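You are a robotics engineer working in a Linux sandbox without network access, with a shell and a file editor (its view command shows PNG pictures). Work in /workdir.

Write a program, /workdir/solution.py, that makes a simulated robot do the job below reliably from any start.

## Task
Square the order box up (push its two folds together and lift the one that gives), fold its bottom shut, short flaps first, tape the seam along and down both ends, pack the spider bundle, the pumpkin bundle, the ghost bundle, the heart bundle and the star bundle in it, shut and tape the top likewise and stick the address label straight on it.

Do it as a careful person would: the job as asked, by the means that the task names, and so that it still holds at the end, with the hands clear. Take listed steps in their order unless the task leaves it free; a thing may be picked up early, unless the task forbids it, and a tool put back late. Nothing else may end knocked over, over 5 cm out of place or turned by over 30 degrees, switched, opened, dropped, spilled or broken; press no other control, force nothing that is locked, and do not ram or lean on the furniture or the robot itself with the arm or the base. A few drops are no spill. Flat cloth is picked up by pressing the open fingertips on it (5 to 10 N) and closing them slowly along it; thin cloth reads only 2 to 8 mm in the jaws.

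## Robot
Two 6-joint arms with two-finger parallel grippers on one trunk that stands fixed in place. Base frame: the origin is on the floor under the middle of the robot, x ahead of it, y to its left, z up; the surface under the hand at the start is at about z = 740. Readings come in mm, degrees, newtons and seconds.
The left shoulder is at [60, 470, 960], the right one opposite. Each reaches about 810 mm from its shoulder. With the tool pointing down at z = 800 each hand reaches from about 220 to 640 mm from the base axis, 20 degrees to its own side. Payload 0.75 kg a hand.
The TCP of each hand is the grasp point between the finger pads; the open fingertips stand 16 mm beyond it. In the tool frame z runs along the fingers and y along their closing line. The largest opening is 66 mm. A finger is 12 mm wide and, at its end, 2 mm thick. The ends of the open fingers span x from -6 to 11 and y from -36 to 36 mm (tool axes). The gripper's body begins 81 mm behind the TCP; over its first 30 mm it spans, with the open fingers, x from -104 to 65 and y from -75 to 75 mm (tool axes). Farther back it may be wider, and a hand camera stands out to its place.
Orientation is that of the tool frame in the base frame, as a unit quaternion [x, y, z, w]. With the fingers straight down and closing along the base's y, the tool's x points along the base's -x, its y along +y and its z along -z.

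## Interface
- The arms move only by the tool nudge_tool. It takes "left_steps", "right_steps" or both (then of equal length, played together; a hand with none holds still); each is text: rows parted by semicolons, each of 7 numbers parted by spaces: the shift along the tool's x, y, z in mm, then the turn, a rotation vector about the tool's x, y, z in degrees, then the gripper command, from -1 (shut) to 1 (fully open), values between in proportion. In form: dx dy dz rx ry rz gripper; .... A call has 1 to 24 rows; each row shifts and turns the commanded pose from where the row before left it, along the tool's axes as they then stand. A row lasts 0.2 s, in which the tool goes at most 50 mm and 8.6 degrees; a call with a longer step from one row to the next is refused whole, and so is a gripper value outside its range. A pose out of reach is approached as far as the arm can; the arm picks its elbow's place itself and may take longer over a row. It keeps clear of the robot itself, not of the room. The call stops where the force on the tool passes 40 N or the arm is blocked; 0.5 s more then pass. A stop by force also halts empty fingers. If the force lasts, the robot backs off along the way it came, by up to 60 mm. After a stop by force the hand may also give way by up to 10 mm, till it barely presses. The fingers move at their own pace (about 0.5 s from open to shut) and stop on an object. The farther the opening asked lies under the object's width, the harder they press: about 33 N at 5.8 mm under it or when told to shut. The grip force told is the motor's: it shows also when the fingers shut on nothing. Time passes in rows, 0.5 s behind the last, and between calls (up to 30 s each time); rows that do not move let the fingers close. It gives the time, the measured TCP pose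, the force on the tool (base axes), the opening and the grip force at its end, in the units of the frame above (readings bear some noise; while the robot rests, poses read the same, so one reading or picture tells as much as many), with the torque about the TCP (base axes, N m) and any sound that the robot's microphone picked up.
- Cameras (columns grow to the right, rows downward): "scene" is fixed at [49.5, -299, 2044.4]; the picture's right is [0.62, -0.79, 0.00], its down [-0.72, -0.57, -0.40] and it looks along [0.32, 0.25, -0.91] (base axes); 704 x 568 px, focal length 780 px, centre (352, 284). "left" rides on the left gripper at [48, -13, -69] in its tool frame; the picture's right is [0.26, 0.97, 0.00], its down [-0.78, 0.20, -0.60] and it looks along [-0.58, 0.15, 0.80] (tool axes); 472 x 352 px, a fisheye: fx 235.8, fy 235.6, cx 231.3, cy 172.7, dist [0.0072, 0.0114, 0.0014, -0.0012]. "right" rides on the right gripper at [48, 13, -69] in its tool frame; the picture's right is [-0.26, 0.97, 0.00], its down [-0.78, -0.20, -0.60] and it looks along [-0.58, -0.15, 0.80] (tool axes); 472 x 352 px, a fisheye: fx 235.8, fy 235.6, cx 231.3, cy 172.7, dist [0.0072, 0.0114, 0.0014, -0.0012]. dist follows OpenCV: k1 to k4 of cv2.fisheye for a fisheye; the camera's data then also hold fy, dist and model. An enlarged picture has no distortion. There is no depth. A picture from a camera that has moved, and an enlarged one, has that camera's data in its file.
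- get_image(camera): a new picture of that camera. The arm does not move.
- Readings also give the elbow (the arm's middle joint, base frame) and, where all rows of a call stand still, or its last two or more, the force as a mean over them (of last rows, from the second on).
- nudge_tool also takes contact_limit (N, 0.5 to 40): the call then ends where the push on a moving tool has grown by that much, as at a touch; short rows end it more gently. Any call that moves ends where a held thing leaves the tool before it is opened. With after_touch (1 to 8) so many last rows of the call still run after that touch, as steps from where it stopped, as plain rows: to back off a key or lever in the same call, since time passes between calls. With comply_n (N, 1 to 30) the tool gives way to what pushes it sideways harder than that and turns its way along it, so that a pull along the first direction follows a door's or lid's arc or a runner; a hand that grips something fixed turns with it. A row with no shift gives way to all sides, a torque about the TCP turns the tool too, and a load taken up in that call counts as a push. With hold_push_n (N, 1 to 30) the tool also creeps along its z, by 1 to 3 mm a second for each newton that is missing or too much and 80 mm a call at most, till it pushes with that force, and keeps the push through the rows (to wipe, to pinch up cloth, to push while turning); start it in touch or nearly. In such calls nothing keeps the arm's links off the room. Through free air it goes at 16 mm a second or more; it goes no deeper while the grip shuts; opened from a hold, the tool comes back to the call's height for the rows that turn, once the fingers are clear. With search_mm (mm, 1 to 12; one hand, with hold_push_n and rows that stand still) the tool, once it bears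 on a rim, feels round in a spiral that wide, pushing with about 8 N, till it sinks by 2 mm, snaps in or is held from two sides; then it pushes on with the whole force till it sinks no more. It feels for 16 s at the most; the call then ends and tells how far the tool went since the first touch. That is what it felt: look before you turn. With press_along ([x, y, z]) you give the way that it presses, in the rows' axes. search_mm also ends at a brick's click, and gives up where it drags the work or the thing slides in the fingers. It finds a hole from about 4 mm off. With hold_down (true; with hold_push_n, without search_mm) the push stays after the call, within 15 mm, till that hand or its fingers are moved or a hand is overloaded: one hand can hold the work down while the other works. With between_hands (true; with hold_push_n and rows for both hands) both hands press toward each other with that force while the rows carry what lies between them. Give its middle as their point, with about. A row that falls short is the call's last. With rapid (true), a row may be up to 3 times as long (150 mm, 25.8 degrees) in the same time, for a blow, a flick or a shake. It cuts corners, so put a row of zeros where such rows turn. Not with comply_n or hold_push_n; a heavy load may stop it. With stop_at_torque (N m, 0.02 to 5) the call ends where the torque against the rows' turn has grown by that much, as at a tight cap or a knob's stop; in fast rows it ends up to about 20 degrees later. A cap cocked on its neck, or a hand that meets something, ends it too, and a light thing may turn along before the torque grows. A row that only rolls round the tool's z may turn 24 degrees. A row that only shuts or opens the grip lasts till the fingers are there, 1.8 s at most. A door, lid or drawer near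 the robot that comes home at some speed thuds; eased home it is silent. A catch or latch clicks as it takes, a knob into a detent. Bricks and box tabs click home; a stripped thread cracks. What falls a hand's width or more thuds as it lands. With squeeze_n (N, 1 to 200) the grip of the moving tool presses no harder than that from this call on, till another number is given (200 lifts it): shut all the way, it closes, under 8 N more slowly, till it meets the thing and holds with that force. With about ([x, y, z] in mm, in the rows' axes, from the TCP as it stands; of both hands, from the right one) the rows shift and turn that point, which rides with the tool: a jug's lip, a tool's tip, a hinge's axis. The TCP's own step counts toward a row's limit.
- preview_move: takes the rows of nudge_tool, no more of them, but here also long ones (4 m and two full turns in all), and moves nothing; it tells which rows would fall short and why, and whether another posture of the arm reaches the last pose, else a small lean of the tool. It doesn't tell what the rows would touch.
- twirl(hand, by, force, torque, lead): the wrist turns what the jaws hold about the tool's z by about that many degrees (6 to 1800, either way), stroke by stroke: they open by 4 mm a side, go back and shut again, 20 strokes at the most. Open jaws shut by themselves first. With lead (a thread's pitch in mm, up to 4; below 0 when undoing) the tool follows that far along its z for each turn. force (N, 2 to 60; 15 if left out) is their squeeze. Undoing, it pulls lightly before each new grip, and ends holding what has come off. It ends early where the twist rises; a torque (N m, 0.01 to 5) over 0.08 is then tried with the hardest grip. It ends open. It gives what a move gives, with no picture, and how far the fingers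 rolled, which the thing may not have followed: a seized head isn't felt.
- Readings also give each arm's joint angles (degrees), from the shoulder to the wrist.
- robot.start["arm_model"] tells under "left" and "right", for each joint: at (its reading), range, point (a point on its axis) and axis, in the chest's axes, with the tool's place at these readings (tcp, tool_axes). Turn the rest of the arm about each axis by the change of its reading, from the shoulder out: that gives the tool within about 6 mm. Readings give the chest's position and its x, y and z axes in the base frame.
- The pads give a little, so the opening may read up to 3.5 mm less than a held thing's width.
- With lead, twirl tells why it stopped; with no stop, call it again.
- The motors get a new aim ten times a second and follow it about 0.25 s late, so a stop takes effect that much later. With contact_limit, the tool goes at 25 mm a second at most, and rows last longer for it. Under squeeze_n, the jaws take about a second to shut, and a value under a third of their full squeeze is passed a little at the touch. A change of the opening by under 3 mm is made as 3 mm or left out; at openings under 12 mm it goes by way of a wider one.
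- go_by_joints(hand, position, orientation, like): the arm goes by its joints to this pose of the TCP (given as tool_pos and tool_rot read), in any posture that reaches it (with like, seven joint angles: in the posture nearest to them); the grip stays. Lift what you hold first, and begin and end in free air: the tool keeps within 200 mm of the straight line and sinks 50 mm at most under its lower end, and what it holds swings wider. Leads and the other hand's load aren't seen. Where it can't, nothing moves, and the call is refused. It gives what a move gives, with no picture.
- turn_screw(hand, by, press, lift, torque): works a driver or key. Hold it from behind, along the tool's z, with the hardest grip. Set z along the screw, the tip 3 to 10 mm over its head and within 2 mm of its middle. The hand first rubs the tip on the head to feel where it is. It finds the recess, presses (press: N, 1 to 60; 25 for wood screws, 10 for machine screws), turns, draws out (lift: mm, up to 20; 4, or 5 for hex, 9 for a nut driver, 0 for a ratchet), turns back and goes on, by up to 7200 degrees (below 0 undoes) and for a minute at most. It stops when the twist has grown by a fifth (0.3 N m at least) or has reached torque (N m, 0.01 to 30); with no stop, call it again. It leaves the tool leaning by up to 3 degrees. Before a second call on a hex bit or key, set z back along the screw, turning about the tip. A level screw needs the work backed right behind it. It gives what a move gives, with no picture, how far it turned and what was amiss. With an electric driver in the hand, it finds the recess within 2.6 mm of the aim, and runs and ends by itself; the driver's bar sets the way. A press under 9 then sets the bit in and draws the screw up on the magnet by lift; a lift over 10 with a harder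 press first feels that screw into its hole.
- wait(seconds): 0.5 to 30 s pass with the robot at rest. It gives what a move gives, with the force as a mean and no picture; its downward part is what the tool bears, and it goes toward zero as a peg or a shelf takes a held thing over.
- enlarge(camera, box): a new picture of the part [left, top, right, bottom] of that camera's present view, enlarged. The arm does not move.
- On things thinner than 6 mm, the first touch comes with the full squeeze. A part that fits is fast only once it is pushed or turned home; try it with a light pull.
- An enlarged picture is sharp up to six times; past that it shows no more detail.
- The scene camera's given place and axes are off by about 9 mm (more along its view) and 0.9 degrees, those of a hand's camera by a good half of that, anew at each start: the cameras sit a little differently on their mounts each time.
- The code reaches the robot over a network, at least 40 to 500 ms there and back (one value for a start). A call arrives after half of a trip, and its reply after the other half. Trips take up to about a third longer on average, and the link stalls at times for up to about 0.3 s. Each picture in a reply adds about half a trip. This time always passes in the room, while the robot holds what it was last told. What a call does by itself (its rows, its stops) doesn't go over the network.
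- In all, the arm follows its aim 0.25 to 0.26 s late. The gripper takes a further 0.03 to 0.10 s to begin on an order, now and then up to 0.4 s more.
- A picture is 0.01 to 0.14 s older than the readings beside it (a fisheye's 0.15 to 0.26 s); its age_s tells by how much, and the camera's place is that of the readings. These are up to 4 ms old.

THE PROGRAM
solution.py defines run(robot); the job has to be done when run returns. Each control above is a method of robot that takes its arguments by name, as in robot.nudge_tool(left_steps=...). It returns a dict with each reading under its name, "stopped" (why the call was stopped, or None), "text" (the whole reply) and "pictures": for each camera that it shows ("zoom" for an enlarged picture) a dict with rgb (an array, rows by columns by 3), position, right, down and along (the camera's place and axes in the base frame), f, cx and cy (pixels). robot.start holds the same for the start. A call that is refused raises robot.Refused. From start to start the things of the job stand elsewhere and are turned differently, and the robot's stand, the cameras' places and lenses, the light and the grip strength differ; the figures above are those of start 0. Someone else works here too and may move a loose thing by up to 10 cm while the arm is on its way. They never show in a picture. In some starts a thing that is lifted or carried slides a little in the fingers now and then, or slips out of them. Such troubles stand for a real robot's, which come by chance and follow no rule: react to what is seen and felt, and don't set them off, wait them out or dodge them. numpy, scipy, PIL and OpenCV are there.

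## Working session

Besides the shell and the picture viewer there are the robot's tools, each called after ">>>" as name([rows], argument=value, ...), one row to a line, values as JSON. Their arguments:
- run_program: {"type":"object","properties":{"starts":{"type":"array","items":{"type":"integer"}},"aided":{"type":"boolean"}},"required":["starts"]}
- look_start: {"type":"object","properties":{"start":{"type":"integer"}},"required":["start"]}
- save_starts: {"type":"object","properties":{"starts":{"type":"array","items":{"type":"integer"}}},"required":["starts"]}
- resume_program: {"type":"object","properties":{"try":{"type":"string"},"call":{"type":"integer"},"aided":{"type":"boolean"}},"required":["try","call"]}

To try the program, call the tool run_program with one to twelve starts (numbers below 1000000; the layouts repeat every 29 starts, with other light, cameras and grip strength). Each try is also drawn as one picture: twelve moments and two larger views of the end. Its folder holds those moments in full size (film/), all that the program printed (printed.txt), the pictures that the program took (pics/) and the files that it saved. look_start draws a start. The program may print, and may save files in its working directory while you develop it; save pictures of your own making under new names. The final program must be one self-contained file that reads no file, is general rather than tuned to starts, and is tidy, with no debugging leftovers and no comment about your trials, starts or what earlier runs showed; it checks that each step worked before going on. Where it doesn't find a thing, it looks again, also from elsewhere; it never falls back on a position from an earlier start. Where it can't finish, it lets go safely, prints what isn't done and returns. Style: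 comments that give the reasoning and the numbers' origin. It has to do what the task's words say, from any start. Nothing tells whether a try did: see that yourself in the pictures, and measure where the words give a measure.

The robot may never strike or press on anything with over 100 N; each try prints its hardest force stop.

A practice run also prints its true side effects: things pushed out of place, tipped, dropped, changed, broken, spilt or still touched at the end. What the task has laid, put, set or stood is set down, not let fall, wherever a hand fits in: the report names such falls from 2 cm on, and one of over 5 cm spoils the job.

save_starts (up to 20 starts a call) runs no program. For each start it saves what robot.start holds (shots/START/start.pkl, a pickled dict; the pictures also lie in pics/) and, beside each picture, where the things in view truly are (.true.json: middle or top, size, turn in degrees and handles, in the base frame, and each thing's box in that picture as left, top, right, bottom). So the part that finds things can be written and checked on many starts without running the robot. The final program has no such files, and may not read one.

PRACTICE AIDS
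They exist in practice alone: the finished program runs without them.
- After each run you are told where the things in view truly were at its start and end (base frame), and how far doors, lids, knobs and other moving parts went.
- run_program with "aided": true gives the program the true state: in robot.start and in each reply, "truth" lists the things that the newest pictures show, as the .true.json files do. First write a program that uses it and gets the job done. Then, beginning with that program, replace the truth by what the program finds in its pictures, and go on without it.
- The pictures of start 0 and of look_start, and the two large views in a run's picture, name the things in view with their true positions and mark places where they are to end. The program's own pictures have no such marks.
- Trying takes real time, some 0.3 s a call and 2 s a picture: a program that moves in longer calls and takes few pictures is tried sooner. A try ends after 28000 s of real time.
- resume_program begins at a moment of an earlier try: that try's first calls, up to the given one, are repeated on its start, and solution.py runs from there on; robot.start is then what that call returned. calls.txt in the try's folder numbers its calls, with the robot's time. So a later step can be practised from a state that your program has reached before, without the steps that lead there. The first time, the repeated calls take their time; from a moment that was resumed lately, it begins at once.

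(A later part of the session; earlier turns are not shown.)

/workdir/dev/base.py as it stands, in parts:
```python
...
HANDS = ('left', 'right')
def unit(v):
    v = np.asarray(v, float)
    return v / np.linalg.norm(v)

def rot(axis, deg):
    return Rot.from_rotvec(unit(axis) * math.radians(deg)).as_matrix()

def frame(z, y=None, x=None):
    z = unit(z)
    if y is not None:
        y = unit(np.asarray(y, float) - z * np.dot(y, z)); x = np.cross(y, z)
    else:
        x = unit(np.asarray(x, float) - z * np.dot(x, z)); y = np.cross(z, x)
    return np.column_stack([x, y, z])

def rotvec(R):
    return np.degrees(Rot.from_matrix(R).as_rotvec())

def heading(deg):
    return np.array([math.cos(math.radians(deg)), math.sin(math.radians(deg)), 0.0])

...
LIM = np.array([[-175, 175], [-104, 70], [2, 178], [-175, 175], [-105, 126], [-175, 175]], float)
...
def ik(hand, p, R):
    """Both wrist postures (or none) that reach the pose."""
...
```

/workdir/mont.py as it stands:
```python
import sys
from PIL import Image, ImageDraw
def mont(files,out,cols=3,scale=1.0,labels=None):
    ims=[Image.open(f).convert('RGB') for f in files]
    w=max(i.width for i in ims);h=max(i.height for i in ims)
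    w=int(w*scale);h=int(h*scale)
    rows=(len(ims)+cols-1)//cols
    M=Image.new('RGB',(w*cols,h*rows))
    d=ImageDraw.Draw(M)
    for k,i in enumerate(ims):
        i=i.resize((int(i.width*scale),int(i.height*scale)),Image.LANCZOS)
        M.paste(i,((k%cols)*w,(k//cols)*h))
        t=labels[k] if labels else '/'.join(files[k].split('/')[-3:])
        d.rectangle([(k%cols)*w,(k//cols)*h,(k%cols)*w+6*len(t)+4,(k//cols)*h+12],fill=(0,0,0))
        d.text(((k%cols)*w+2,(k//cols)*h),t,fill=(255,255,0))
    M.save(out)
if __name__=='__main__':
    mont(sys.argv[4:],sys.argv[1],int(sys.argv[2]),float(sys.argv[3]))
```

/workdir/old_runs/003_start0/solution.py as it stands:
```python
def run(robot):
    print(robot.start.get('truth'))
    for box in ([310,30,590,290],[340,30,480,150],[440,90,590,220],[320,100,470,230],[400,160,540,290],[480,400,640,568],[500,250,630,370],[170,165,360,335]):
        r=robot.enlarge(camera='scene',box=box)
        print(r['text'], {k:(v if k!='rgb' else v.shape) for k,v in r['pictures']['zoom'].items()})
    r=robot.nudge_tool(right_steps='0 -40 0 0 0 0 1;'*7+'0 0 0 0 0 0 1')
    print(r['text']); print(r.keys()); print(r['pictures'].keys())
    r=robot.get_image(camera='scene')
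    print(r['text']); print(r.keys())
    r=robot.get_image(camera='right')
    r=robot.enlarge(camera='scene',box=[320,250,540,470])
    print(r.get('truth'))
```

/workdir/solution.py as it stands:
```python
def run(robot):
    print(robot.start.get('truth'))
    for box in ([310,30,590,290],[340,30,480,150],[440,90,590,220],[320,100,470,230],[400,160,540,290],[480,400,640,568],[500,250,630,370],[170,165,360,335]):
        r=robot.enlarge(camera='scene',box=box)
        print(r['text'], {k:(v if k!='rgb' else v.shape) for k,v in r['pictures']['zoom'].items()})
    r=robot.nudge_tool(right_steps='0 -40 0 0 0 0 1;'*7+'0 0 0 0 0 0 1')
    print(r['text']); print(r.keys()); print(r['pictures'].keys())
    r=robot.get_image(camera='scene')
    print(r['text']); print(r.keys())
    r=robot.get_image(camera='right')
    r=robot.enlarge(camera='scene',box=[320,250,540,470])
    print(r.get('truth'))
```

```bash
cd /workdir; cat > dev/bot0.py <<'E'

class Bot:
    def __init__(self, robot):
        self.robot = robot
        self.grip = {'left': 1.0, 'right': 1.0}
        self.take(robot.start if 'left_tool_pos' in robot.start else robot.wait(seconds=0.5))
        self.grip = {h: float(np.clip(self.r[h + '_width'] / 33 - 1, -1, 1)) for h in HANDS}
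        self.cmd = {h: self.pose(h) for h in HANDS}

    def take(self, r):
        self.r = r
        return r

    def pose(self, h):
        return np.array(self.r[h + '_tool_pos'], float), Rot.from_quat(self.r[h + '_tool_rot']).as_matrix()

    def force(self, h):
        return np.array(self.r[h + '_wrist_force'], float)

    def q(self, h):
        return np.delete(np.array(self.r[h + '_joint angles'], float), 2)

    def show(self, tag, hands=HANDS):
        for h in hands:
            p, R = self.pose(h)
            print(tag, h[0], 'p', p, 'err', p - self.cmd[h][0], rotvec(R @ self.cmd[h][1].T), 'F', self.force(h), 'w', self.r[h + '_width'], 'q', self.q(h).round(), self.r['stopped'] or '')

    def move(self, left=None, right=None, step=40, turn=8, hold=0, **kw):
        """left/right: (p, R[, grip])"""
        goals = {h: g for h, g in (('left', left), ('right', right)) if g is not None}
        n = 1
        for h, g in goals.items():
            p0, R0 = self.cmd[h]
            n = max(n, math.ceil(np.linalg.norm(g[0] - p0) / step), math.ceil(np.linalg.norm(rotvec(R0.T @ g[1])) / turn))
        paths = {}
        for h, g in goals.items():
            p0, R0 = self.cmd[h]
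            v = Rot.from_matrix(R0.T @ g[1]).as_rotvec()
            gr = g[2] if len(g) > 2 else self.grip[h]
            paths[h] = [(p0 + (np.asarray(g[0]) - p0) * min(k, n) / n, R0 @ Rot.from_rotvec(v * min(k, n) / n).as_matrix(), gr) for k in range(1, n + 1 + hold)]
        return self.play(paths, **kw)

    def play(self, paths, **kw):
        n = len(next(iter(paths.values())))
        for i in range(0, n, 24):
            args = {}
            for h, path in paths.items():
                rows = []
                p0, R0 = self.cmd[h]
                for p, R, g in path[i:i + 24]:
                    rows.append(' '.join('%.3f' % v for v in (*(R0.T @ (p - p0)), *rotvec(R0.T @ R), g)))
                    p0, R0 = p, R
                    self.grip[h] = g
                self.cmd[h] = (p0, R0)
                args[h + '_steps'] = '; '.join(rows)
            r = self.take(self.robot.nudge_tool(**args, **kw))
            if r['stopped']:
                for h in paths:
                    self.cmd[h] = self.pose(h)
                break
        return r
DOWN = frame(-Z, y=Y)
E
cat > dev/e1.py <<'E'
def run(robot):
    b=Bot(robot)
    b.show('start')
    p=np.array([350,-330,950.])
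    b.move(right=(p,DOWN)); b.show('a',['right'])
    for k in range(4):
        b.move(right=(p+[30,0,0],DOWN)); b.show('+',['right'])
        b.move(right=(p,DOWN)); b.show('-',['right'])
    for k in range(3):
        b.move(right=(p,DOWN)); b.show('0',['right'])
    for k in range(4):
        b.move(right=(p+[0,0,-2*k-2],DOWN)); b.show('small',['right'])
    robot.get_image(camera='right')
    # look at the gun from several sides
    g=np.array([440,-388,769.])
    for z,off in ((unit([-0.5,0,-1]),[20,0,130]),(unit([0,-0.9,-1]),[60,120,100]),(unit([-0.3,-1.0,-0.8]),[100,130,70])):
        R=frame(z,y=Y if abs(z[1])<0.1 else -X)
        b.move(right=(g+off,R)); b.show('look',['right'])
        robot.get_image(camera='right')
        robot.enlarge(camera='right',box=[110,40,360,230])
    robot.get_image(camera='scene')
    b.move(right=([400,-330,950],DOWN,-1)); b.show('a',['right'])
    b.move(right=([300,-290,800],DOWN,-1)); b.show('a',['right'])
    r=b.move(right=([300,-290,740],DOWN,-1),contact_limit=6); b.show('touch',['right']); print(r['text'])
    for k in range(3):
        b.move(right=b.cmd['right'],hold=2); b.show('0',['right'])
    for k in range(4):
        b.move(right=(b.cmd['right'][0]-3*Z,b.cmd['right'][1]),hold=2); b.show('-3',['right'])
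    robot.get_image(camera='right')
    for k in range(3):
        b.move(right=b.cmd['right'],hold=2); b.show('0',['right'])
    b.move(right=(b.cmd['right'][0]+60*Z,b.cmd['right'][1]),hold=2); b.show('up',['right'])
E
cat dev/base.py dev/bot0.py dev/e1.py > solution.py
```

```text
(no output)
```

>>> run_program(starts=[0])

```text
start 0: the program ran to its end; ended at 50 s after 42 calls; force stops 1, the hardest at 49 N; side effects: none; picture: runs/004_start0/film.png
truly, at the start (base frame, mm): order box middle [457.0, -23.0, 742.0], turned -78.0 degrees; spider bundle middle [563.0, 216.0, 769.0], turned -96.0 degrees; order box inside top [418.0, -32.0, 818.0], turned -78.0 degrees; pumpkin bundle middle [476.0, 273.0, 769.0], turned -96.0 degrees; ghost bundle middle [466.0, 179.0, 769.0], turned -96.0 degrees; heart bundle middle [382.0, 283.0, 769.0], turned -96.0 degrees; star bundle middle [372.0, 190.0, 769.0], turned -96.0 degrees; address label middle [652.0, -268.0, 815.0], turned -90.0 degrees; order picking board middle [468.0, 226.0, 747.0], turned -96.0 degrees; order box left bottom flap middle [371.0, -6.0, 748.0], turned to 0.0 degrees (shut 90.0, open 0.0); order box front bottom flap middle [375.0, -41.0, 742.0], turned to 0.0 degrees (shut 90.0, open 0.0); dust cap middle [535.0, 410.0, 760.0], turned -90.0 degrees; order box left wall middle [449.0, 11.0, 748.0], turned to 2.0 degrees (shut 90.0, open 0.0); order box back bottom flap middle [407.0, -187.0, 751.0], turned to 0.0 degrees (shut 90.0, open 0.0); spacer ring middle [535.0, 480.0, 764.0], turned -90.0 degrees; focus lens middle [600.0, 410.0, 763.0], turned -90.0 degrees
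truly, at the end (base frame, mm): order box middle [457.0, -23.0, 742.0], turned -78.0 degrees; spider bundle middle [563.0, 216.0, 769.0], turned -96.0 degrees; order box inside top [418.0, -32.0, 818.0], turned -78.0 degrees; pumpkin bundle middle [476.0, 273.0, 769.0], turned -96.0 degrees; ghost bundle middle [466.0, 179.0, 769.0], turned -96.0 degrees; heart bundle middle [382.0, 283.0, 769.0], turned -96.0 degrees; star bundle middle [372.0, 190.0, 769.0], turned -96.0 degrees; address label middle [652.0, -268.0, 815.0], turned -90.0 degrees; order box right bottom flap middle [418.0, -221.0, 744.0], turned to -0.0 degrees (shut 90.0, open 0.0); order box back bottom flap middle [407.0, -187.0, 751.0], turned to 0.0 degrees (shut 90.0, open 0.0); red tape gun middle [422.0, -388.0, 769.0], turned 1.0 degrees; order box back wall middle [489.0, -169.0, 751.0], turned to 178.0 degrees (shut 90.0, open 0.0); order box front bottom flap middle [375.0, -41.0, 742.0], turned to 0.0 degrees (shut 90.0, open 0.0); order picking board middle [468.0, 226.0, 747.0], turned -96.0 degrees; order box left bottom flap middle [371.0, -6.0, 748.0], turned to 0.0 degrees (shut 90.0, open 0.0); order box back top flap middle [571.0, -152.0, 751.0], turned to 0.0 degrees (shut 90.0, open 0.0)
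truly, parts that move: order box left bottom flap turns from 90 (shut) to 0 (open) degrees: 0 at the start, 0 to 0 on the way, 0 at the end; order box front bottom flap turns from 90 (shut) to 0 (open) degrees: 0 at the start, 0 to 0 on the way, 0 at the end; order box left wall turns from 90 (shut) to 0 (open) degrees: 2 at the start, 2 to 2 on the way, 2 at the end; order box back bottom flap turns from 90 (shut) to 0 (open) degrees: 0 at the start, 0 to 0 on the way, 0 at the end; order box back wall turns from 90 (shut) to 0 (open) degrees: 178 at the start, 178 to 178 on the way, 178 at the end; order box back top flap turns from 90 (shut) to 0 (open) degrees: 0 at the start, 0 to 0 on the way, 0 at the end; order box right bottom flap turns from 90 (shut) to 0 (open) degrees: -0 at the start, -0 to -0 on the way, -0 at the end; order box front top flap turns from 90 (shut) to 0 (open) degrees: 0 at the start, 0 to 0 on the way, 0 at the end
along as the tool got
time: 34.5
left_tool_pos: [377.9, 267.7, 1036.0]
left_tool_rot: [0.001, 1.0, 0.004, -0.005]
left_wrist_force: [0.3, 1.1, -0.2]
left_wrist_torque: [-0.02, -0.01, 0.03]
left_width: 65.9
left_grasp_force: 0.1
left_joint angles: [32.5, 3.9, 0.0, 89.8, -0.1, 87.1, 32.4]
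left_elbow: [127.0, 427.0, 1255.0]
right_tool_pos: [291.8, -303.1, 755.7]
right_tool_rot: [-0.036, 0.998, 0.043, 0.035]
right_wrist_force: [-1.1, -0.7, 2.7]
right_wrist_torque: [0.08, -0.07, -0.02]
right_width: 0.0
right_grasp_force: 24.9
right_joint angles: [34.3, 17.1, 0.0, 139.4, 6.7, 17.5, 23.9]
right_elbow: [179.9, -387.9, 1229.1]
right joints allow a turn about the tool's z of: [150.0, -200.0]
chest position: [-0.0, 0.1, 959.9]
chest axes: [[1.0, 0.0, 0.0], [0.0, 1.0, -0.0001], [0.0, 0.0001, 1.0]]
stopped in row 2 (right hand): the force on the tool changed by as much as was asked; the commanded pose now lies on the row's line, as far along as the tool got
0 r p [ 291.7 -303.1  755.8] err [-0.1  0.   0.1] [-0.1  0.1 -0.1] F [-0.8 -1.  -0.2] w 0.0 q [ 34.  17. 139.   7.  18.  24.] 
0 r p [ 291.7 -303.1  755.9] err [-0.1  0.   0.2] [-0.1  0.1  0. ] F [-1.5  0.  -0.6] w 0.0 q [ 34.  17. 139.   7.  18.  24.] 
0 r p [ 291.8 -303.   755.9] err [0.  0.1 0.2] [-0.1  0.1  0. ] F [-0.5 -0.7  0.3] w 0.0 q [ 34.  17. 139.   7.  18.  24.] 
-3 r p [ 292.5 -302.6  755.9] err [0.7 0.5 3.2] [ 0.  -0.2 -0. ] F [-0.3 -0.5  1.9] w 0.0 q [ 34.  17. 139.   7.  18.  24.] 
-3 r p [ 292.8 -302.5  755.7] err [1.  0.6 6. ] [ 0.1 -0.2 -0. ] F [-4.2 -7.5 18.7] w 0.0 q [ 34.  17. 139.   7.  17.  24.] 
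-3 r p [ 293.  -302.5  755.6] err [1.2 0.6 8.9] [ 0.1 -0.3  0.2] F [-10.2 -12.   34.6] w 0.0 q [ 34.  17. 139.   7.  17.  24.] 
-3 r p [ 292.3 -301.9  755.9] err [0. 0. 0.] [0. 0. 0.] F [-1.1 -0.1 -0.6] w 0.0 q [ 34.  17. 139.   7.  17.  23.] stopped in row 2 (right hand): the force on the tool passed its limit at 49 N (the readings are from after the stop); the commanded pose is now the measured one
0 r p [ 292.6 -302.1  756. ] err [ 0.3 -0.2  0.1] [ 0.   0.  -0.1] F [-0.5 -0.5  0.5] w 0.0 q [ 34.  17. 139.   7.  17.  23.] 
0 r p [ 292.7 -302.   756. ] err [ 0.4 -0.1  0.1] [ 0.   0.  -0.1] F [-0.1 -0.2  0.1] w 0.0 q [ 34.  17. 139.   7.  17.  23.] 
0 r p [ 292.8 -302.   756. ] err [ 0.5 -0.1  0.1] [ 0.   0.  -0.1] F [-0.7 -0.3 -0.3] w 0.0 q [ 34.  17. 139.   7.  18.  23.] 
up r p [ 287.  -306.3  807.4] err [-5.3 -4.4 -8.5] [-0.8  1.3 -0.1] F [-0.5 -0.9 -4.1] w 0.0 q [ 34.   6. 139.   4.  30.  26.]
```

```bash
cd /workdir; head -24 runs/004_start0/printed.txt; ls runs/004_start0/pics/*.png; python3 mont.py v/a.png 3 1 $(ls runs/004_start0/pics/*.png | tail -n +4)
```

```text
start l p [ 378.1  268.6 1035.9] err [0. 0. 0.] [0. 0. 0.] F [0.1 0.8 0.2] w 65.9 q [32.  4. 90.  0. 87. 32.] 
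start r p [ 287.1  -38.7 1051.6] err [0. 0. 0.] [0. 0. 0.] F [-0.7 -0.1  0.2] w 65.9 q [ 62.  28.  51.   0. 102.  62.] 
a r p [ 350.  -328.1  946.6] err [ 0.   1.9 -3.4] [0.2 1.1 0.1] F [3.8 1.6 0.2] w 65.9 q [ 26.  -2. 115.   1.  68.  25.] 
+ r p [ 376.5 -330.8  951. ] err [-3.5 -0.8  1. ] [0.7 0.1 0.1] F [-4.4 -2.1 -1.2] w 65.9 q [ 23.   1. 110.   1.  69.  23.] 
- r p [ 353.4 -331.   946.6] err [ 3.4 -1.  -3.4] [0.3 1.1 0.1] F [3.9 2.  0. ] w 65.9 q [ 25.  -2. 114.   1.  68.  24.] 
+ r p [ 376.  -331.1  951.3] err [-4.  -1.1  1.3] [0.7 0.1 0.1] F [-4.4 -1.8 -0.2] w 65.9 q [ 23.   1. 110.   1.  69.  23.] 
- r p [ 352.6 -330.5  946.2] err [ 2.6 -0.5 -3.8] [0.3 1.1 0.1] F [3.9 2.7 1.1] w 65.9 q [ 25.  -2. 114.   1.  68.  25.] 
+ r p [ 375.8 -330.4  951.8] err [-4.2 -0.4  1.8] [ 0.7  0.1 -0. ] F [-3.5 -1.9 -1.3] w 65.9 q [ 23.   1. 110.   1.  69.  23.] 
- r p [ 352.9 -330.3  946.8] err [ 2.9 -0.3 -3.2] [0.3 1.1 0.1] F [4.5 2.  1.7] w 65.9 q [ 25.  -2. 114.   1.  68.  25.] 
+ r p [ 376.2 -330.7  950.9] err [-3.8 -0.7  0.9] [0.7 0.2 0.1] F [-3.1 -1.3 -1.5] w 65.9 q [ 23.   1. 110.   1.  69.  23.] 
- r p [ 352.8 -330.6  946.8] err [ 2.8 -0.6 -3.2] [0.3 1.1 0.1] F [4.1 1.3 0.2] w 65.9 q [ 25.  -2. 114.   1.  68.  25.] 
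0 r p [ 351.5 -330.6  946.9] err [ 1.5 -0.6 -3.1] [0.3 1.1 0.1] F [5.1 1.7 1. ] w 65.9 q [ 25.  -2. 114.   1.  68.  25.] 
0 r p [ 351.3 -330.6  946.8] err [ 1.3 -0.6 -3.2] [0.3 1.1 0.1] F [ 4.7  1.5 -0.3] w 65.9 q [ 25.  -2. 115.   1.  68.  25.] 
0 r p [ 351.1 -330.7  946.7] err [ 1.1 -0.7 -3.3] [0.3 1.1 0.1] F [4.3 1.8 0.6] w 65.9 q [ 25.  -2. 115.   1.  68.  25.] 
small r p [ 351.4 -330.3  945.7] err [ 1.4 -0.3 -2.3] [0.3 1.  0.1] F [4.6 1.2 0.5] w 65.9 q [ 25.  -2. 115.   1.  68.  25.] 
small r p [ 350.8 -330.3  944.4] err [ 0.8 -0.3 -1.6] [0.5 0.9 0.1] F [4.4 1.3 0.5] w 65.9 q [ 25.  -2. 115.   1.  68.  25.] 
small r p [ 350.6 -329.7  943.6] err [ 0.6  0.3 -0.4] [0.5 0.8 0.1] F [3.7 1.1 0. ] w 65.9 q [ 25.  -2. 115.   1.  67.  25.] 
small r p [ 351.3 -329.6  942.9] err [1.3 0.4 0.9] [0.6 0.5 0.1] F [2.3 0.9 0.9] w 65.9 q [ 25.  -2. 116.   1.  67.  25.] 
look r p [ 456.6 -385.3  900.4] err [-3.4  2.7  1.4] [ 0.9 -0.2  0.2] F [-5.6 -1.5 -0.9] w 65.9 q [10. 32. 78.  5. 96.  9.] 
look r p [ 499.9 -266.3  874.1] err [-0.1  1.7  5.1] [ 1.4  0.1 -0.7] F [-1.4 -1.3  0.4] w 65.9 q [ 37.  49.  57. -31. 100. -50.] 
look r p [ 521.1 -260.3  852.9] err [-18.9  -2.3  13.9] [ 4.9 -3.5  4.5] F [-6.5 -5.3  0.1] w 65.9 q [ 36.  70.  23. -36. 119. -60.] 
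a r p [ 381.5 -351.6  943.1] err [-18.5 -21.6  -6.9] [ 4.5 -2.9  4.9] F [4.6 2.6 1. ] w 0.0 q [ 18.  -1. 114.   4.  63.  11.] 
a r p [ 293.1 -304.9  801.6] err [ -6.9 -14.9   1.6] [ 5.3 -4.7  4.2] F [1.3 1.2 1.6] w 0.0 q [ 34.   7. 139.   4.  27.  26.] 
touch r p [ 291.8 -303.1  755.7] err [0. 0. 0.] [0. 0. 0.] F [-1.1 -0.7  2.7] w 0.0 q [ 34.  17. 139.   7.  18.  24.] stopped in row 2 (right hand): the force on the tool changed by as much as was asked; the commanded pose now lies on the row's line, as far along as the tool got
runs/004_start0/pics/000_left.png
runs/004_start0/pics/000_right.png
runs/004_start0/pics/000_scene.png
runs/004_start0/pics/020_right.png
runs/004_start0/pics/022_right.png
runs/004_start0/pics/023_zoom.png
runs/004_start0/pics/026_right.png
runs/004_start0/pics/027_zoom.png
runs/004_start0/pics/029_right.png
runs/004_start0/pics/030_zoom.png
runs/004_start0/pics/031_scene.png
runs/004_start0/pics/045_right.png
```

View /workdir/v/a.png

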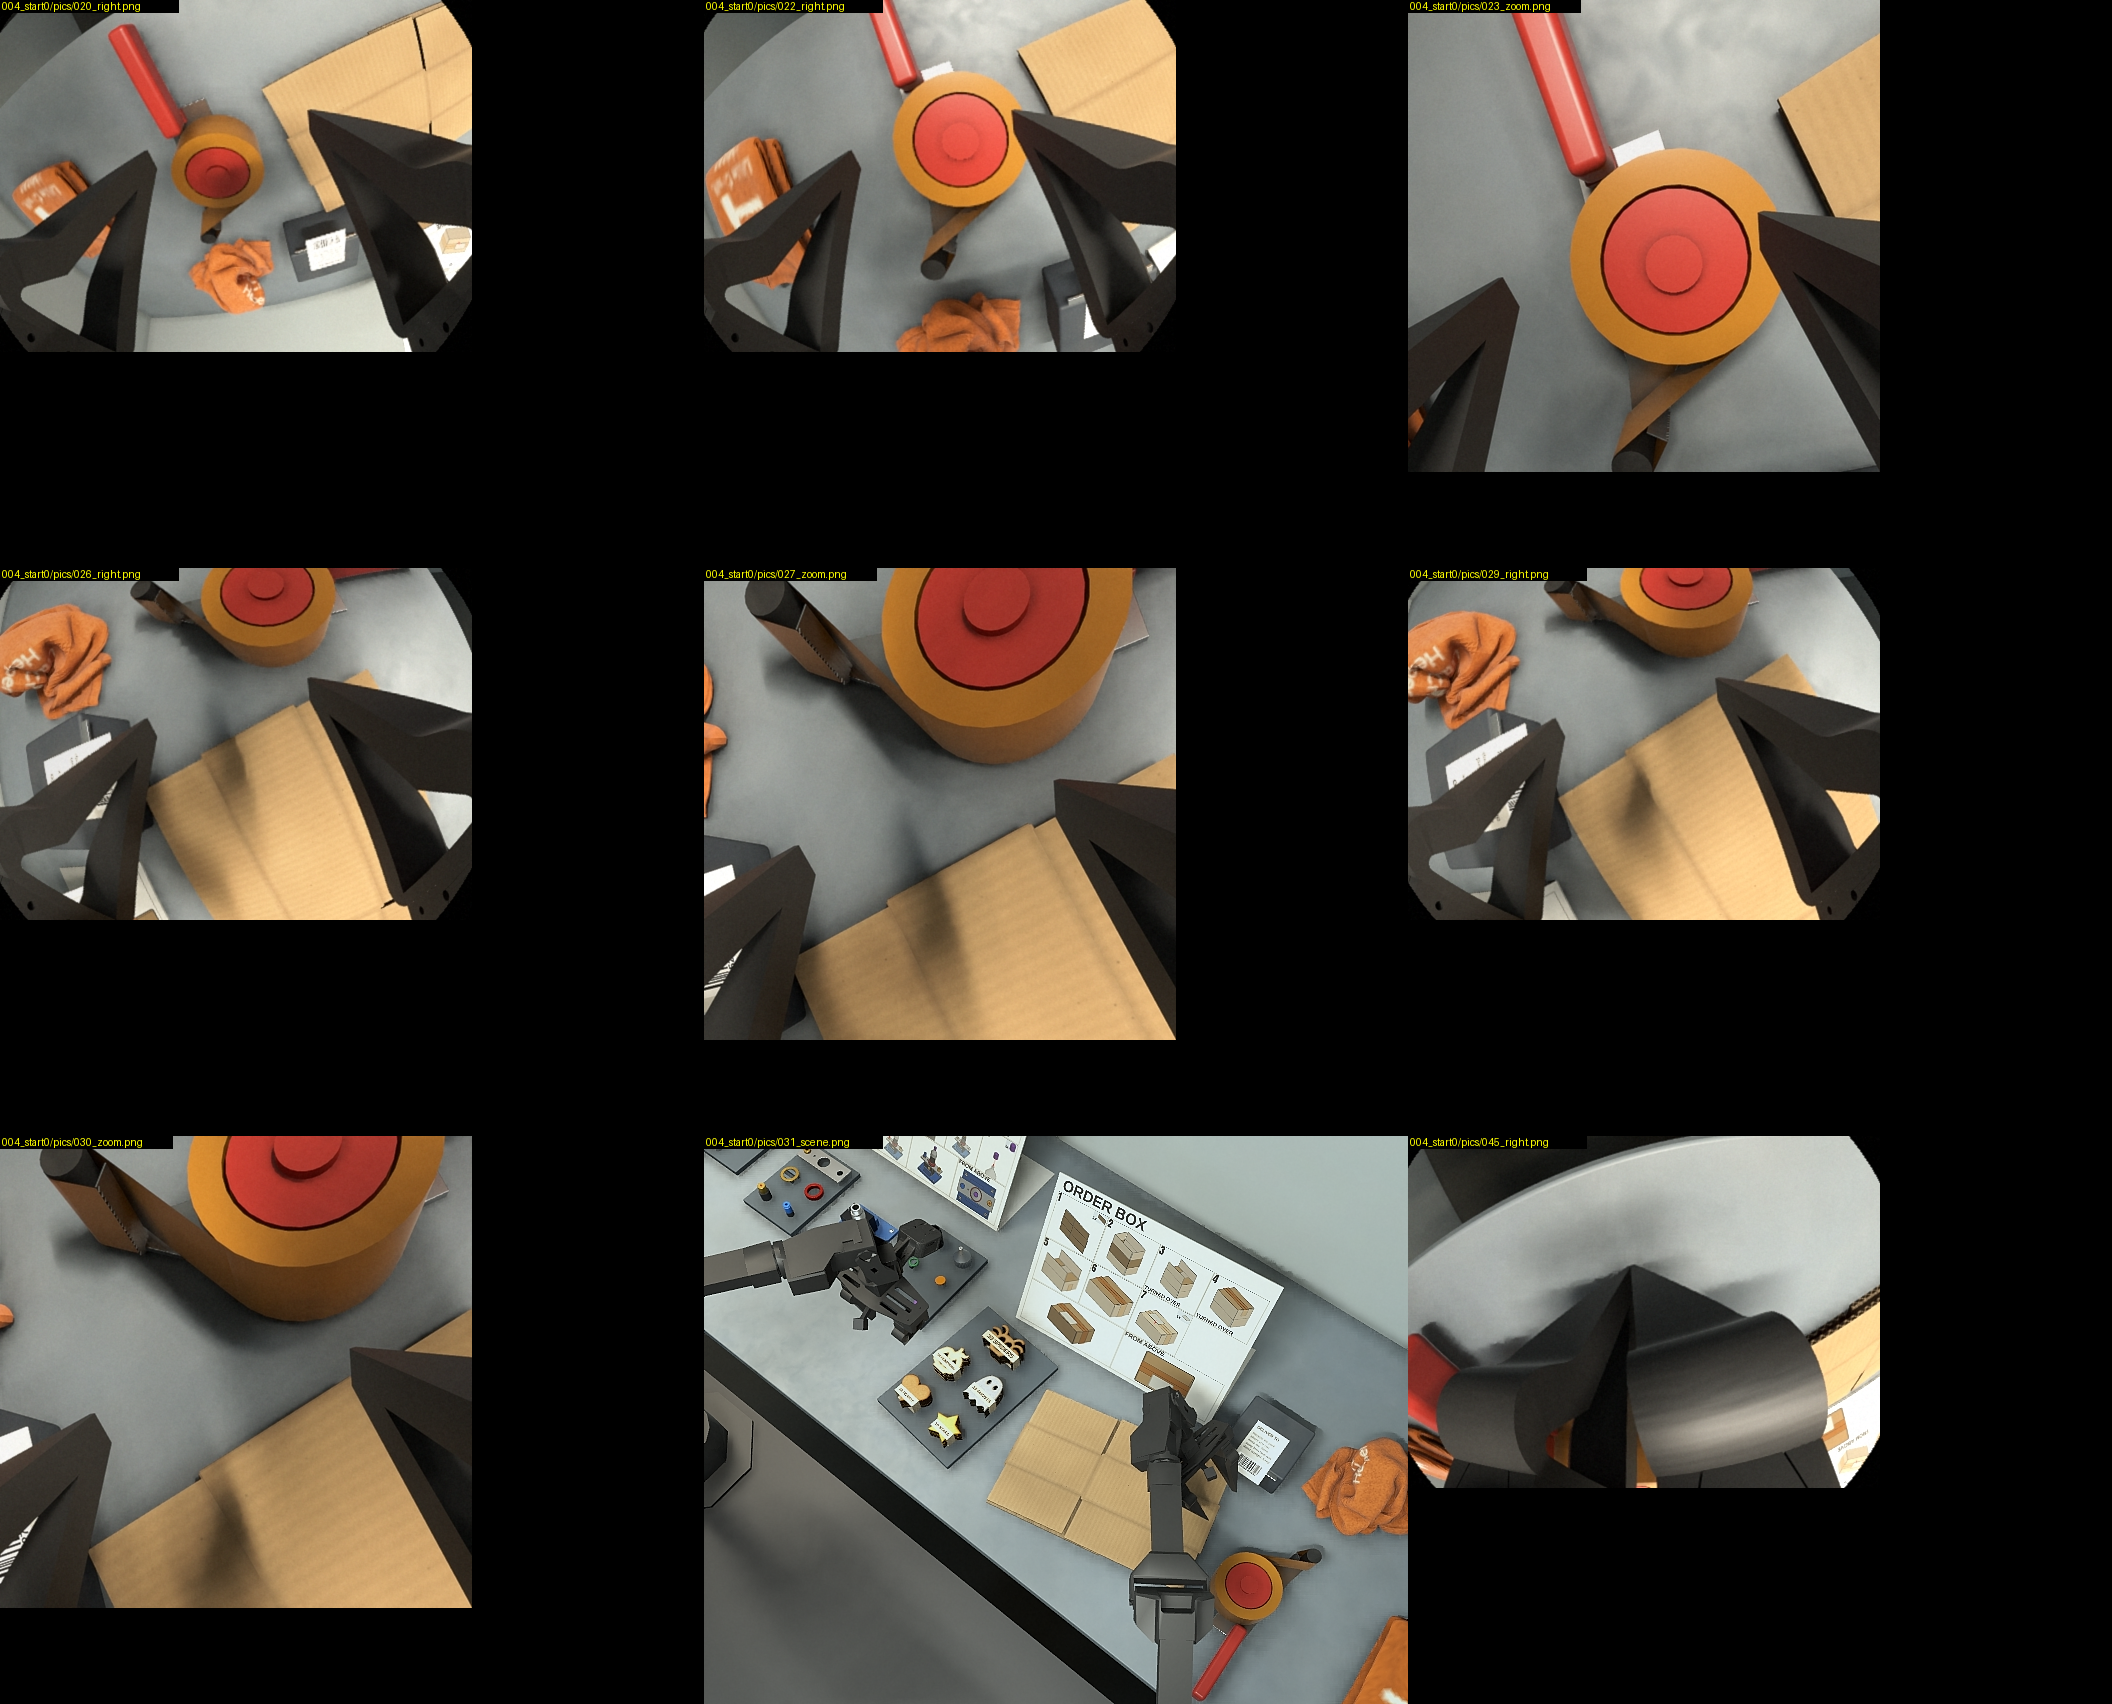

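```bash
cd /workdir
cat > dev/bot0.py <<'E'

def margin(q):
    return float(np.min(np.minimum(q - LIM[:, 0], LIM[:, 1] - q)))

class Bot:
    def __init__(self, robot, cmd=None, grip=None):
        self.robot = robot
        self.take(robot.start if 'left_tool_pos' in robot.start else robot.wait(seconds=0.5))
        self.grip = grip or {h: float(np.clip(self.r[h + '_width'] / 33 - 1, -1, 1)) for h in HANDS}
        self.cmd = {h: self.pose(h) for h in HANDS}
        if cmd:
            self.cmd = {h: (np.array(c[:3], float), Rot.from_rotvec(c[3:]).as_matrix()) for h, c in cmd.items()}
        self.n = 0

    def state(self):
        print('STATE call', self.n, 'cmd=', {h: [round(float(v), 4) for v in (*c[0], *Rot.from_matrix(c[1]).as_rotvec())] for h, c in self.cmd.items()}, ', grip=', self.grip)

    def take(self, r):
        self.r = r
        self.n = getattr(self, 'n', 0) + 1
        for line in r['text'].split('\n'):
            if any(w in line for w in ('sound', 'heard', 'short', 'reach', 'left the')): print('   !!', line[:200])
        return r

    def pose(self, h):
        return np.array(self.r[h + '_tool_pos'], float), Rot.from_quat(self.r[h + '_tool_rot']).as_matrix()

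    def force(self, h):
        return np.array(self.r[h + '_wrist_force'], float)

    def q(self, h):
        return np.delete(np.array(self.r[h + '_joint angles'], float), 2)

    def show(self, tag, hands=HANDS):
        for h in hands:
            p, R = self.pose(h)
            print(self.n, tag, h[0], 'p', p, 'err', p - self.cmd[h][0], rotvec(R @ self.cmd[h][1].T), 'F', self.force(h), 'w', self.r[h + '_width'], 'q', self.q(h).round().astype(int), (self.r['stopped'] or '')[:70])

    def pic(self, cam='scene', box=None):
        self.n += 1
        r = self.robot.enlarge(camera=cam, box=box) if box else self.robot.get_image(camera=cam)
        self.truth = {t['name']: t for t in r.get('truth', [])}
        return next(iter(r['pictures'].values()))

    def parts(self, tag=''):
        s = []
        for n, t in self.truth.items():
            if n.startswith('order box ') and 'now' in t: s.append('%s=%d' % (''.join(w[0] for w in n.split()[2:]).replace('f', 'f'), t['now']))
            elif n in ('order box', 'red tape gun') or 'tape' in n: s.append('%s %s yaw %s tilt %s' % (n, t['centre'], t['yaw'], t['tilt']))
        print('   ', tag, '; '.join(sorted(s)))

    def move(self, left=None, right=None, step=40, turn=8, hold=0, **kw):
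        """left/right: (p, R[, grip])"""
        return self.through(left=left and [left], right=right and [right], step=step, turn=turn, hold=hold, **kw)

    def through(self, left=None, right=None, step=40, turn=8, hold=0, **kw):
        goals = {h: g for h, g in (('left', left), ('right', right)) if g is not None}
        paths = {h: [] for h in goals}
        at = {h: (*self.cmd[h], self.grip[h]) for h in goals}
        for i in range(len(next(iter(goals.values())))):
            n = 1
            for h, gs in goals.items():
                p0, R0, _ = at[h]
                n = max(n, math.ceil(np.linalg.norm(gs[i][0] - p0) / step), math.ceil(np.linalg.norm(rotvec(R0.T @ gs[i][1])) / turn))
            for h, gs in goals.items():
                p0, R0, g0 = at[h]; g = gs[i]
                v = Rot.from_matrix(R0.T @ g[1]).as_rotvec()
                gr = g[2] if len(g) > 2 else g0
                paths[h] += [(p0 + (np.asarray(g[0]) - p0) * k / n, R0 @ Rot.from_rotvec(v * k / n).as_matrix(), gr) for k in range(1, n + 1)]
                at[h] = paths[h][-1]
        for h in goals:
            paths[h] += [at[h]] * hold
        return self.play(paths, **kw)

    def check(self, h, path):
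        q = self.q(h)
        for p, R, _ in path:
            sols = ik(h, p, R)
            if not sols:
                raise RuntimeError(f'{h} out of reach at {p}')
            q = min(sols, key=lambda s: np.abs(s - q).sum())
            if margin(q) < 1:
                raise RuntimeError(f'{h} joint limit at {p} {q}')

    def play(self, paths, **kw):
        n = len(next(iter(paths.values())))
        for h in paths: self.check(h, paths[h])
        for i in range(0, n, 24):
            args, begin = {}, dict(self.cmd)
            for h, path in paths.items():
                rows = []
                p0, R0 = self.cmd[h]
                for p, R, g in path[i:i + 24]:
                    rows.append(' '.join('%.3f' % v for v in (*(R0.T @ (p - p0)), *rotvec(R0.T @ R), g)))
                    p0, R0 = p, R
                    self.grip[h] = g
                self.cmd[h] = (p0, R0)
                args[h + '_steps'] = '; '.join(rows)
            r = self.take(self.robot.nudge_tool(**args, **kw))
            if r['stopped']:
                import re
                k = int(re.search(r'row (\d+)', r['stopped']).group(1)) - 1
                for h in paths:
                    if "row's line" in r['stopped']:
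                        a = begin[h] if k == 0 else paths[h][i + k - 1]
                        e = paths[h][i + k]
                        d = e[0] - a[0]
                        t = np.dot(self.pose(h)[0] - a[0], d) / max(np.dot(d, d), 1e-6)
                        self.cmd[h] = (a[0] + t * d, a[1] @ Rot.from_rotvec(np.clip(t, 0, 1) * Rot.from_matrix(a[1].T @ e[1]).as_rotvec()).as_matrix())
                    else:
                        print('   STOP', r['stopped'])
                        self.cmd[h] = self.pose(h)
                break
        return r

    def jump(self, h, p, R, like=None):
        kw = {} if like is None else {'like': [float(v) for v in np.insert(like, 2, 0)]}
        r = self.take(self.robot.go_by_joints(hand=h, position=[float(v) for v in p], orientation=[float(v) for v in Rot.from_matrix(R).as_quat()], **kw))
        self.cmd[h] = (np.array(p, float), R)
        return r
DOWN = frame(-Z, y=Y)
E
cat > dev/e2.py <<'E'
def run(robot):
    b=Bot(robot)
    print(robot.preview_move(right_steps='10 0 0 0 0 0 1')['text'])
    # left camera looks at right gripper
    b.move(right=([380,-90,960],DOWN), left=([380,150,1010],frame([0,-1,0.25],x=Z)))
    b.show('a')
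    b.pic('left')
    b.move(right=([380,-90,960],rot(Z,90)@DOWN)); b.show('b',['right'])
    b.pic('left')
    b.move(right=([380,-90,960],rot(Z,90)@DOWN,-1),hold=3); b.pic('left')
    b.move(right=([380,-90,960],DOWN,-1)); b.pic('left')
    r=b.jump('right',[380,-150,960],DOWN); print(r['text'])
    b.move(left=([380,250,1010],DOWN))
    c=np.array([457,-23,740.]); u=heading(-78); v=np.cross(Z,u)
    RL=frame(-Z,x=u); RR=frame(-Z-u*0.7,y=-v)
    print(ik('left',c-125*u+16*Z,RL),ik('right',c+280*u+16*Z,RR))
E
cat dev/base.py dev/bot0.py dev/e2.py > solution.py
```

```text
(no output)
```

>>> run_program(starts=[0], aided=true)

```text
start 0: the program ran to its end; ended at 20 s after 11 calls; force stops 0; side effects: none; picture: runs/005_start0/film.png
truly, at the start (base frame, mm): order box middle [457.0, -23.0, 742.0], turned -78.0 degrees; spider bundle middle [563.0, 216.0, 769.0], turned -96.0 degrees; order box inside top [418.0, -32.0, 818.0], turned -78.0 degrees; pumpkin bundle middle [476.0, 273.0, 769.0], turned -96.0 degrees; ghost bundle middle [466.0, 179.0, 769.0], turned -96.0 degrees; heart bundle middle [382.0, 283.0, 769.0], turned -96.0 degrees; star bundle middle [372.0, 190.0, 769.0], turned -96.0 degrees; address label middle [652.0, -268.0, 815.0], turned -90.0 degrees; order picking board middle [468.0, 226.0, 747.0], turned -96.0 degrees; order box left bottom flap middle [371.0, -6.0, 748.0], turned to 0.0 degrees (shut 90.0, open 0.0); order box front bottom flap middle [375.0, -41.0, 742.0], turned to 0.0 degrees (shut 90.0, open 0.0); dust cap middle [535.0, 410.0, 760.0], turned -90.0 degrees; order box left wall middle [449.0, 11.0, 748.0], turned to 2.0 degrees (shut 90.0, open 0.0); order box back bottom flap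 middle [407.0, -187.0, 751.0], turned to 0.0 degrees (shut 90.0, open 0.0); spacer ring middle [535.0, 480.0, 764.0], turned -90.0 degrees; focus lens middle [600.0, 410.0, 763.0], turned -90.0 degrees
truly, at the end (base frame, mm): order box middle [457.0, -23.0, 742.0], turned -78.0 degrees; spider bundle middle [563.0, 216.0, 769.0], turned -96.0 degrees; order box inside top [418.0, -32.0, 818.0], turned -78.0 degrees; pumpkin bundle middle [476.0, 273.0, 769.0], turned -96.0 degrees; ghost bundle middle [466.0, 179.0, 769.0], turned -96.0 degrees; heart bundle middle [382.0, 283.0, 769.0], turned -96.0 degrees; star bundle middle [372.0, 190.0, 769.0], turned -96.0 degrees; address label middle [652.0, -268.0, 815.0], turned -90.0 degrees; order box back bottom flap middle [407.0, -187.0, 751.0], turned to 0.0 degrees (shut 90.0, open 0.0); order box back wall middle [489.0, -169.0, 751.0], turned to 178.0 degrees (shut 90.0, open 0.0); order box front bottom flap middle [375.0, -41.0, 742.0], turned to 0.0 degrees (shut 90.0, open 0.0); order box left bottom flap middle [371.0, -6.0, 748.0], turned to 0.0 degrees (shut 90.0, open 0.0); order box left wall middle [449.0, 11.0, 748.0], turned to 2.0 degrees (shut 90.0, open 0.0); order picking board middle [468.0, 226.0, 747.0], turned -96.0 degrees; order box back top flap middle [571.0, -152.0, 751.0], turned to 0.0 degrees (shut 90.0, open 0.0); order box front top flap middle [538.0, -5.0, 742.0], turned to 0.0 degrees (shut 90.0, open 0.0)
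truly, parts that move: order box left bottom flap turns from 90 (shut) to 0 (open) degrees: 0 at the start, 0 to 0 on the way, 0 at the end; order box front bottom flap turns from 90 (shut) to 0 (open) degrees: 0 at the start, 0 to 0 on the way, 0 at the end; order box left wall turns from 90 (shut) to 0 (open) degrees: 2 at the start, 2 to 2 on the way, 2 at the end; order box back bottom flap turns from 90 (shut) to 0 (open) degrees: 0 at the start, 0 to 0 on the way, 0 at the end; order box back wall turns from 90 (shut) to 0 (open) degrees: 178 at the start, 178 to 178 on the way, 178 at the end; order box front top flap turns from 90 (shut) to 0 (open) degrees: 0 at the start, 0 to 0 on the way, 0 at the end; order box left top flap turns from 90 (shut) to 0 (open) degrees: 0 at the start, 0 to 0 on the way, 0 at the end; order box back top flap turns from 90 (shut) to 0 (open) degrees: 0 at the start, 0 to 0 on the way, 0 at the end
every row is in reach
1 a l p [ 381.7  149.9 1014.7] err [ 1.7 -0.1  4.7] [ 0.  -1.  -0.3] F [ 1.5 -1.2  1.1] w 65.9 q [ 21  24 121 115  90  32] 
1 a r p [380.  -88.9 969.4] err [0.  1.1 9.4] [ 0.7 -0.3  0.2] F [0.3 1.5 2.6] w 65.9 q [50 29 66  0 84 50] 
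3 b r p [379.6 -90.  964.6] err [-0.4  0.   4.6] [ 0.3  0.  -0.4] F [-1.  -1.9  0.4] w 65.9 q [ 50  29  67   0  84 -40] 
time: 15.9
left_tool_pos: [380.6, 149.7, 1012.7]
left_tool_rot: [0.431, -0.437, 0.559, 0.557]
left_wrist_force: [-0.2, 0.2, 1.4]
left_wrist_torque: [0.07, 0.0, 0.02]
left_width: 65.9
left_grasp_force: 0.0
left_joint angles: [21.5, 23.8, 0.0, 121.6, 115.4, 90.3, 31.5]
left_elbow: [222.9, 405.9, 1210.1]
right_tool_pos: [378.8, -148.8, 942.0]
right_tool_rot: [0.001, 1.0, -0.016, -0.015]
right_wrist_force: [3.6, 5.1, 0.6]
right_wrist_torque: [0.01, 0.09, 0.02]
right_width: 0.0
right_grasp_force: 24.7
right_joint angles: [45.2, 22.6, 0.0, 81.4, 0.0, 78.5, 45.3]
right_elbow: [180.1, -349.1, 1214.1]
chest position: [-0.0, -0.0, 959.9]
chest axes: [[1.0, 0.0, 0.0], [0.0, 1.0, 0.0], [0.0, 0.0, 1.0]]
[array([ 45. ,  49.4,  71.4,  -0. ,  59.2, 147. ]), array([  45. ,   49.4,   71.4, -180. ,  -59.2,  -33. ])] [array([   7.3,   47. ,   85.1,   41.8,   59.1, -120.4]), array([   7.3,   47. ,   85.1, -138.2,  -59.1,   59.6])]
```

```bash
cd /workdir; python3 mont.py v/a.png 2 1.5 $(ls runs/005_start0/pics/*.png | tail -n +4)
```

```text
(no output)
```

View /workdir/v/a.png

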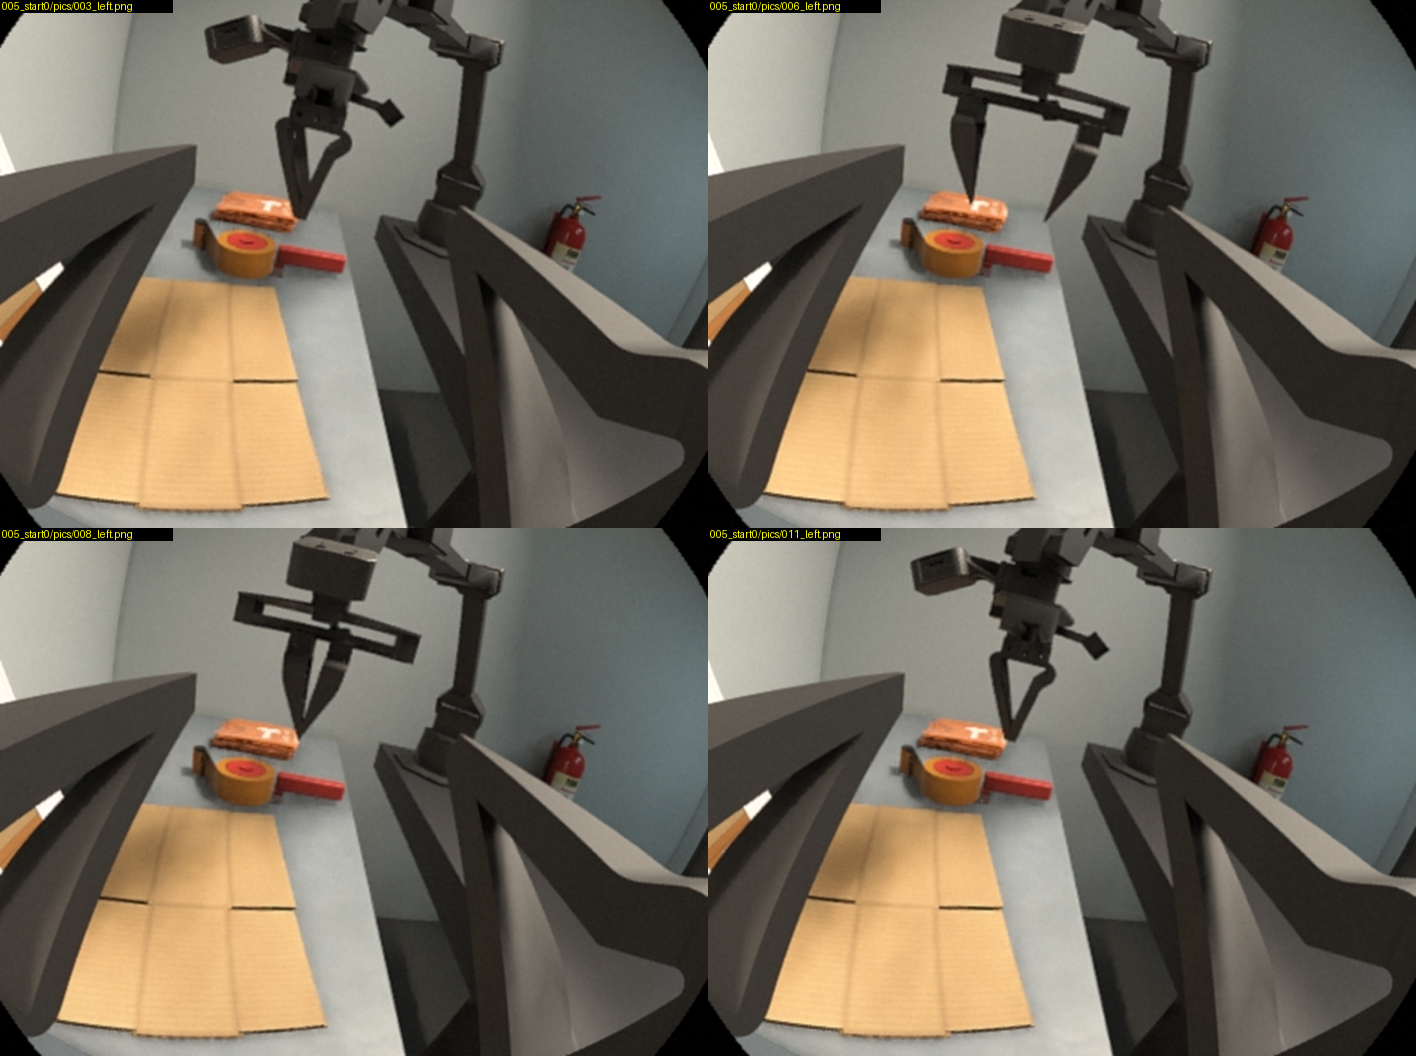

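```bash
cd /workdir
cat >> dev/bot0.py <<'E'

def settle(b, tol=1.5, n=3, **goals):
    for _ in range(n):
        worst = 0
        for h, g in goals.items():
            p, R = b.pose(h)
            worst = max(worst, np.linalg.norm(p - g[0]))
        if worst < tol: break
        for h in goals:
            b.cmd[h] = b.pose(h)
        b.move(**goals)

def tip(p, R, g=None):
    return (np.asarray(p, float) - 16 * R[:, 2], R) + (() if g is None else (g,))
E
cat > dev/e2.py <<'E'
def run(robot):
    b=Bot(robot)
    c=np.array([457,-23,740.]); u=heading(-78); v=np.cross(Z,u)
    def RLf(t): return rot(v,-t)@frame(-Z,x=u)
    def RRf(t): return rot(v,t)@frame(-Z,x=u)
    print(RLf(20),RRf(20))
    L=c-122*u; Rr=c+272*u
    g=dict(left=tip(L+70*Z,RLf(15),0.5),right=tip(Rr+70*Z,RRf(15),0.5))
    b.move(**g); settle(b,**g); b.show('above')
    g=dict(left=tip(L+20*Z,RLf(15),0.5),right=tip(Rr+20*Z,RRf(15),0.5))
    b.move(**g); settle(b,**g); b.show('above')
    b.move(left=tip(L-10*Z,RLf(15)),contact_limit=5); b.show('down',['left'])
    b.move(right=tip(Rr-10*Z,RRf(15)),contact_limit=5); b.show('down',['right'])
    b.pic('scene'); b.parts()
    L=L+3*Z; Rr=Rr+3*Z
    b.move(left=tip(L+12*u,RLf(15)),right=tip(Rr-12*u,RRf(15)),step=4); b.show('in')
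    b.pic('scene'); b.parts()
    for th,inn in ((0,4),(5,8),(10,8),(20,8),(30,8),(45,8),(60,8)):
        t=math.radians(th)
        b.move(left=tip(L+12*u,RLf(15+th/3)),right=tip(c+(110+150*math.cos(t)-inn)*u+(3+150*math.sin(t))*Z,RRf(15+th/3)),step=6); b.show('arc %d'%th)
        b.pic('scene'); b.parts()
    b.state()
    b.move(right=(b.cmd['right'][0]+60*u+60*Z,b.cmd['right'][1]))
    b.pic('scene'); b.parts()
E
cat dev/base.py dev/bot0.py dev/e2.py > solution.py
```

```text
(no output)
```

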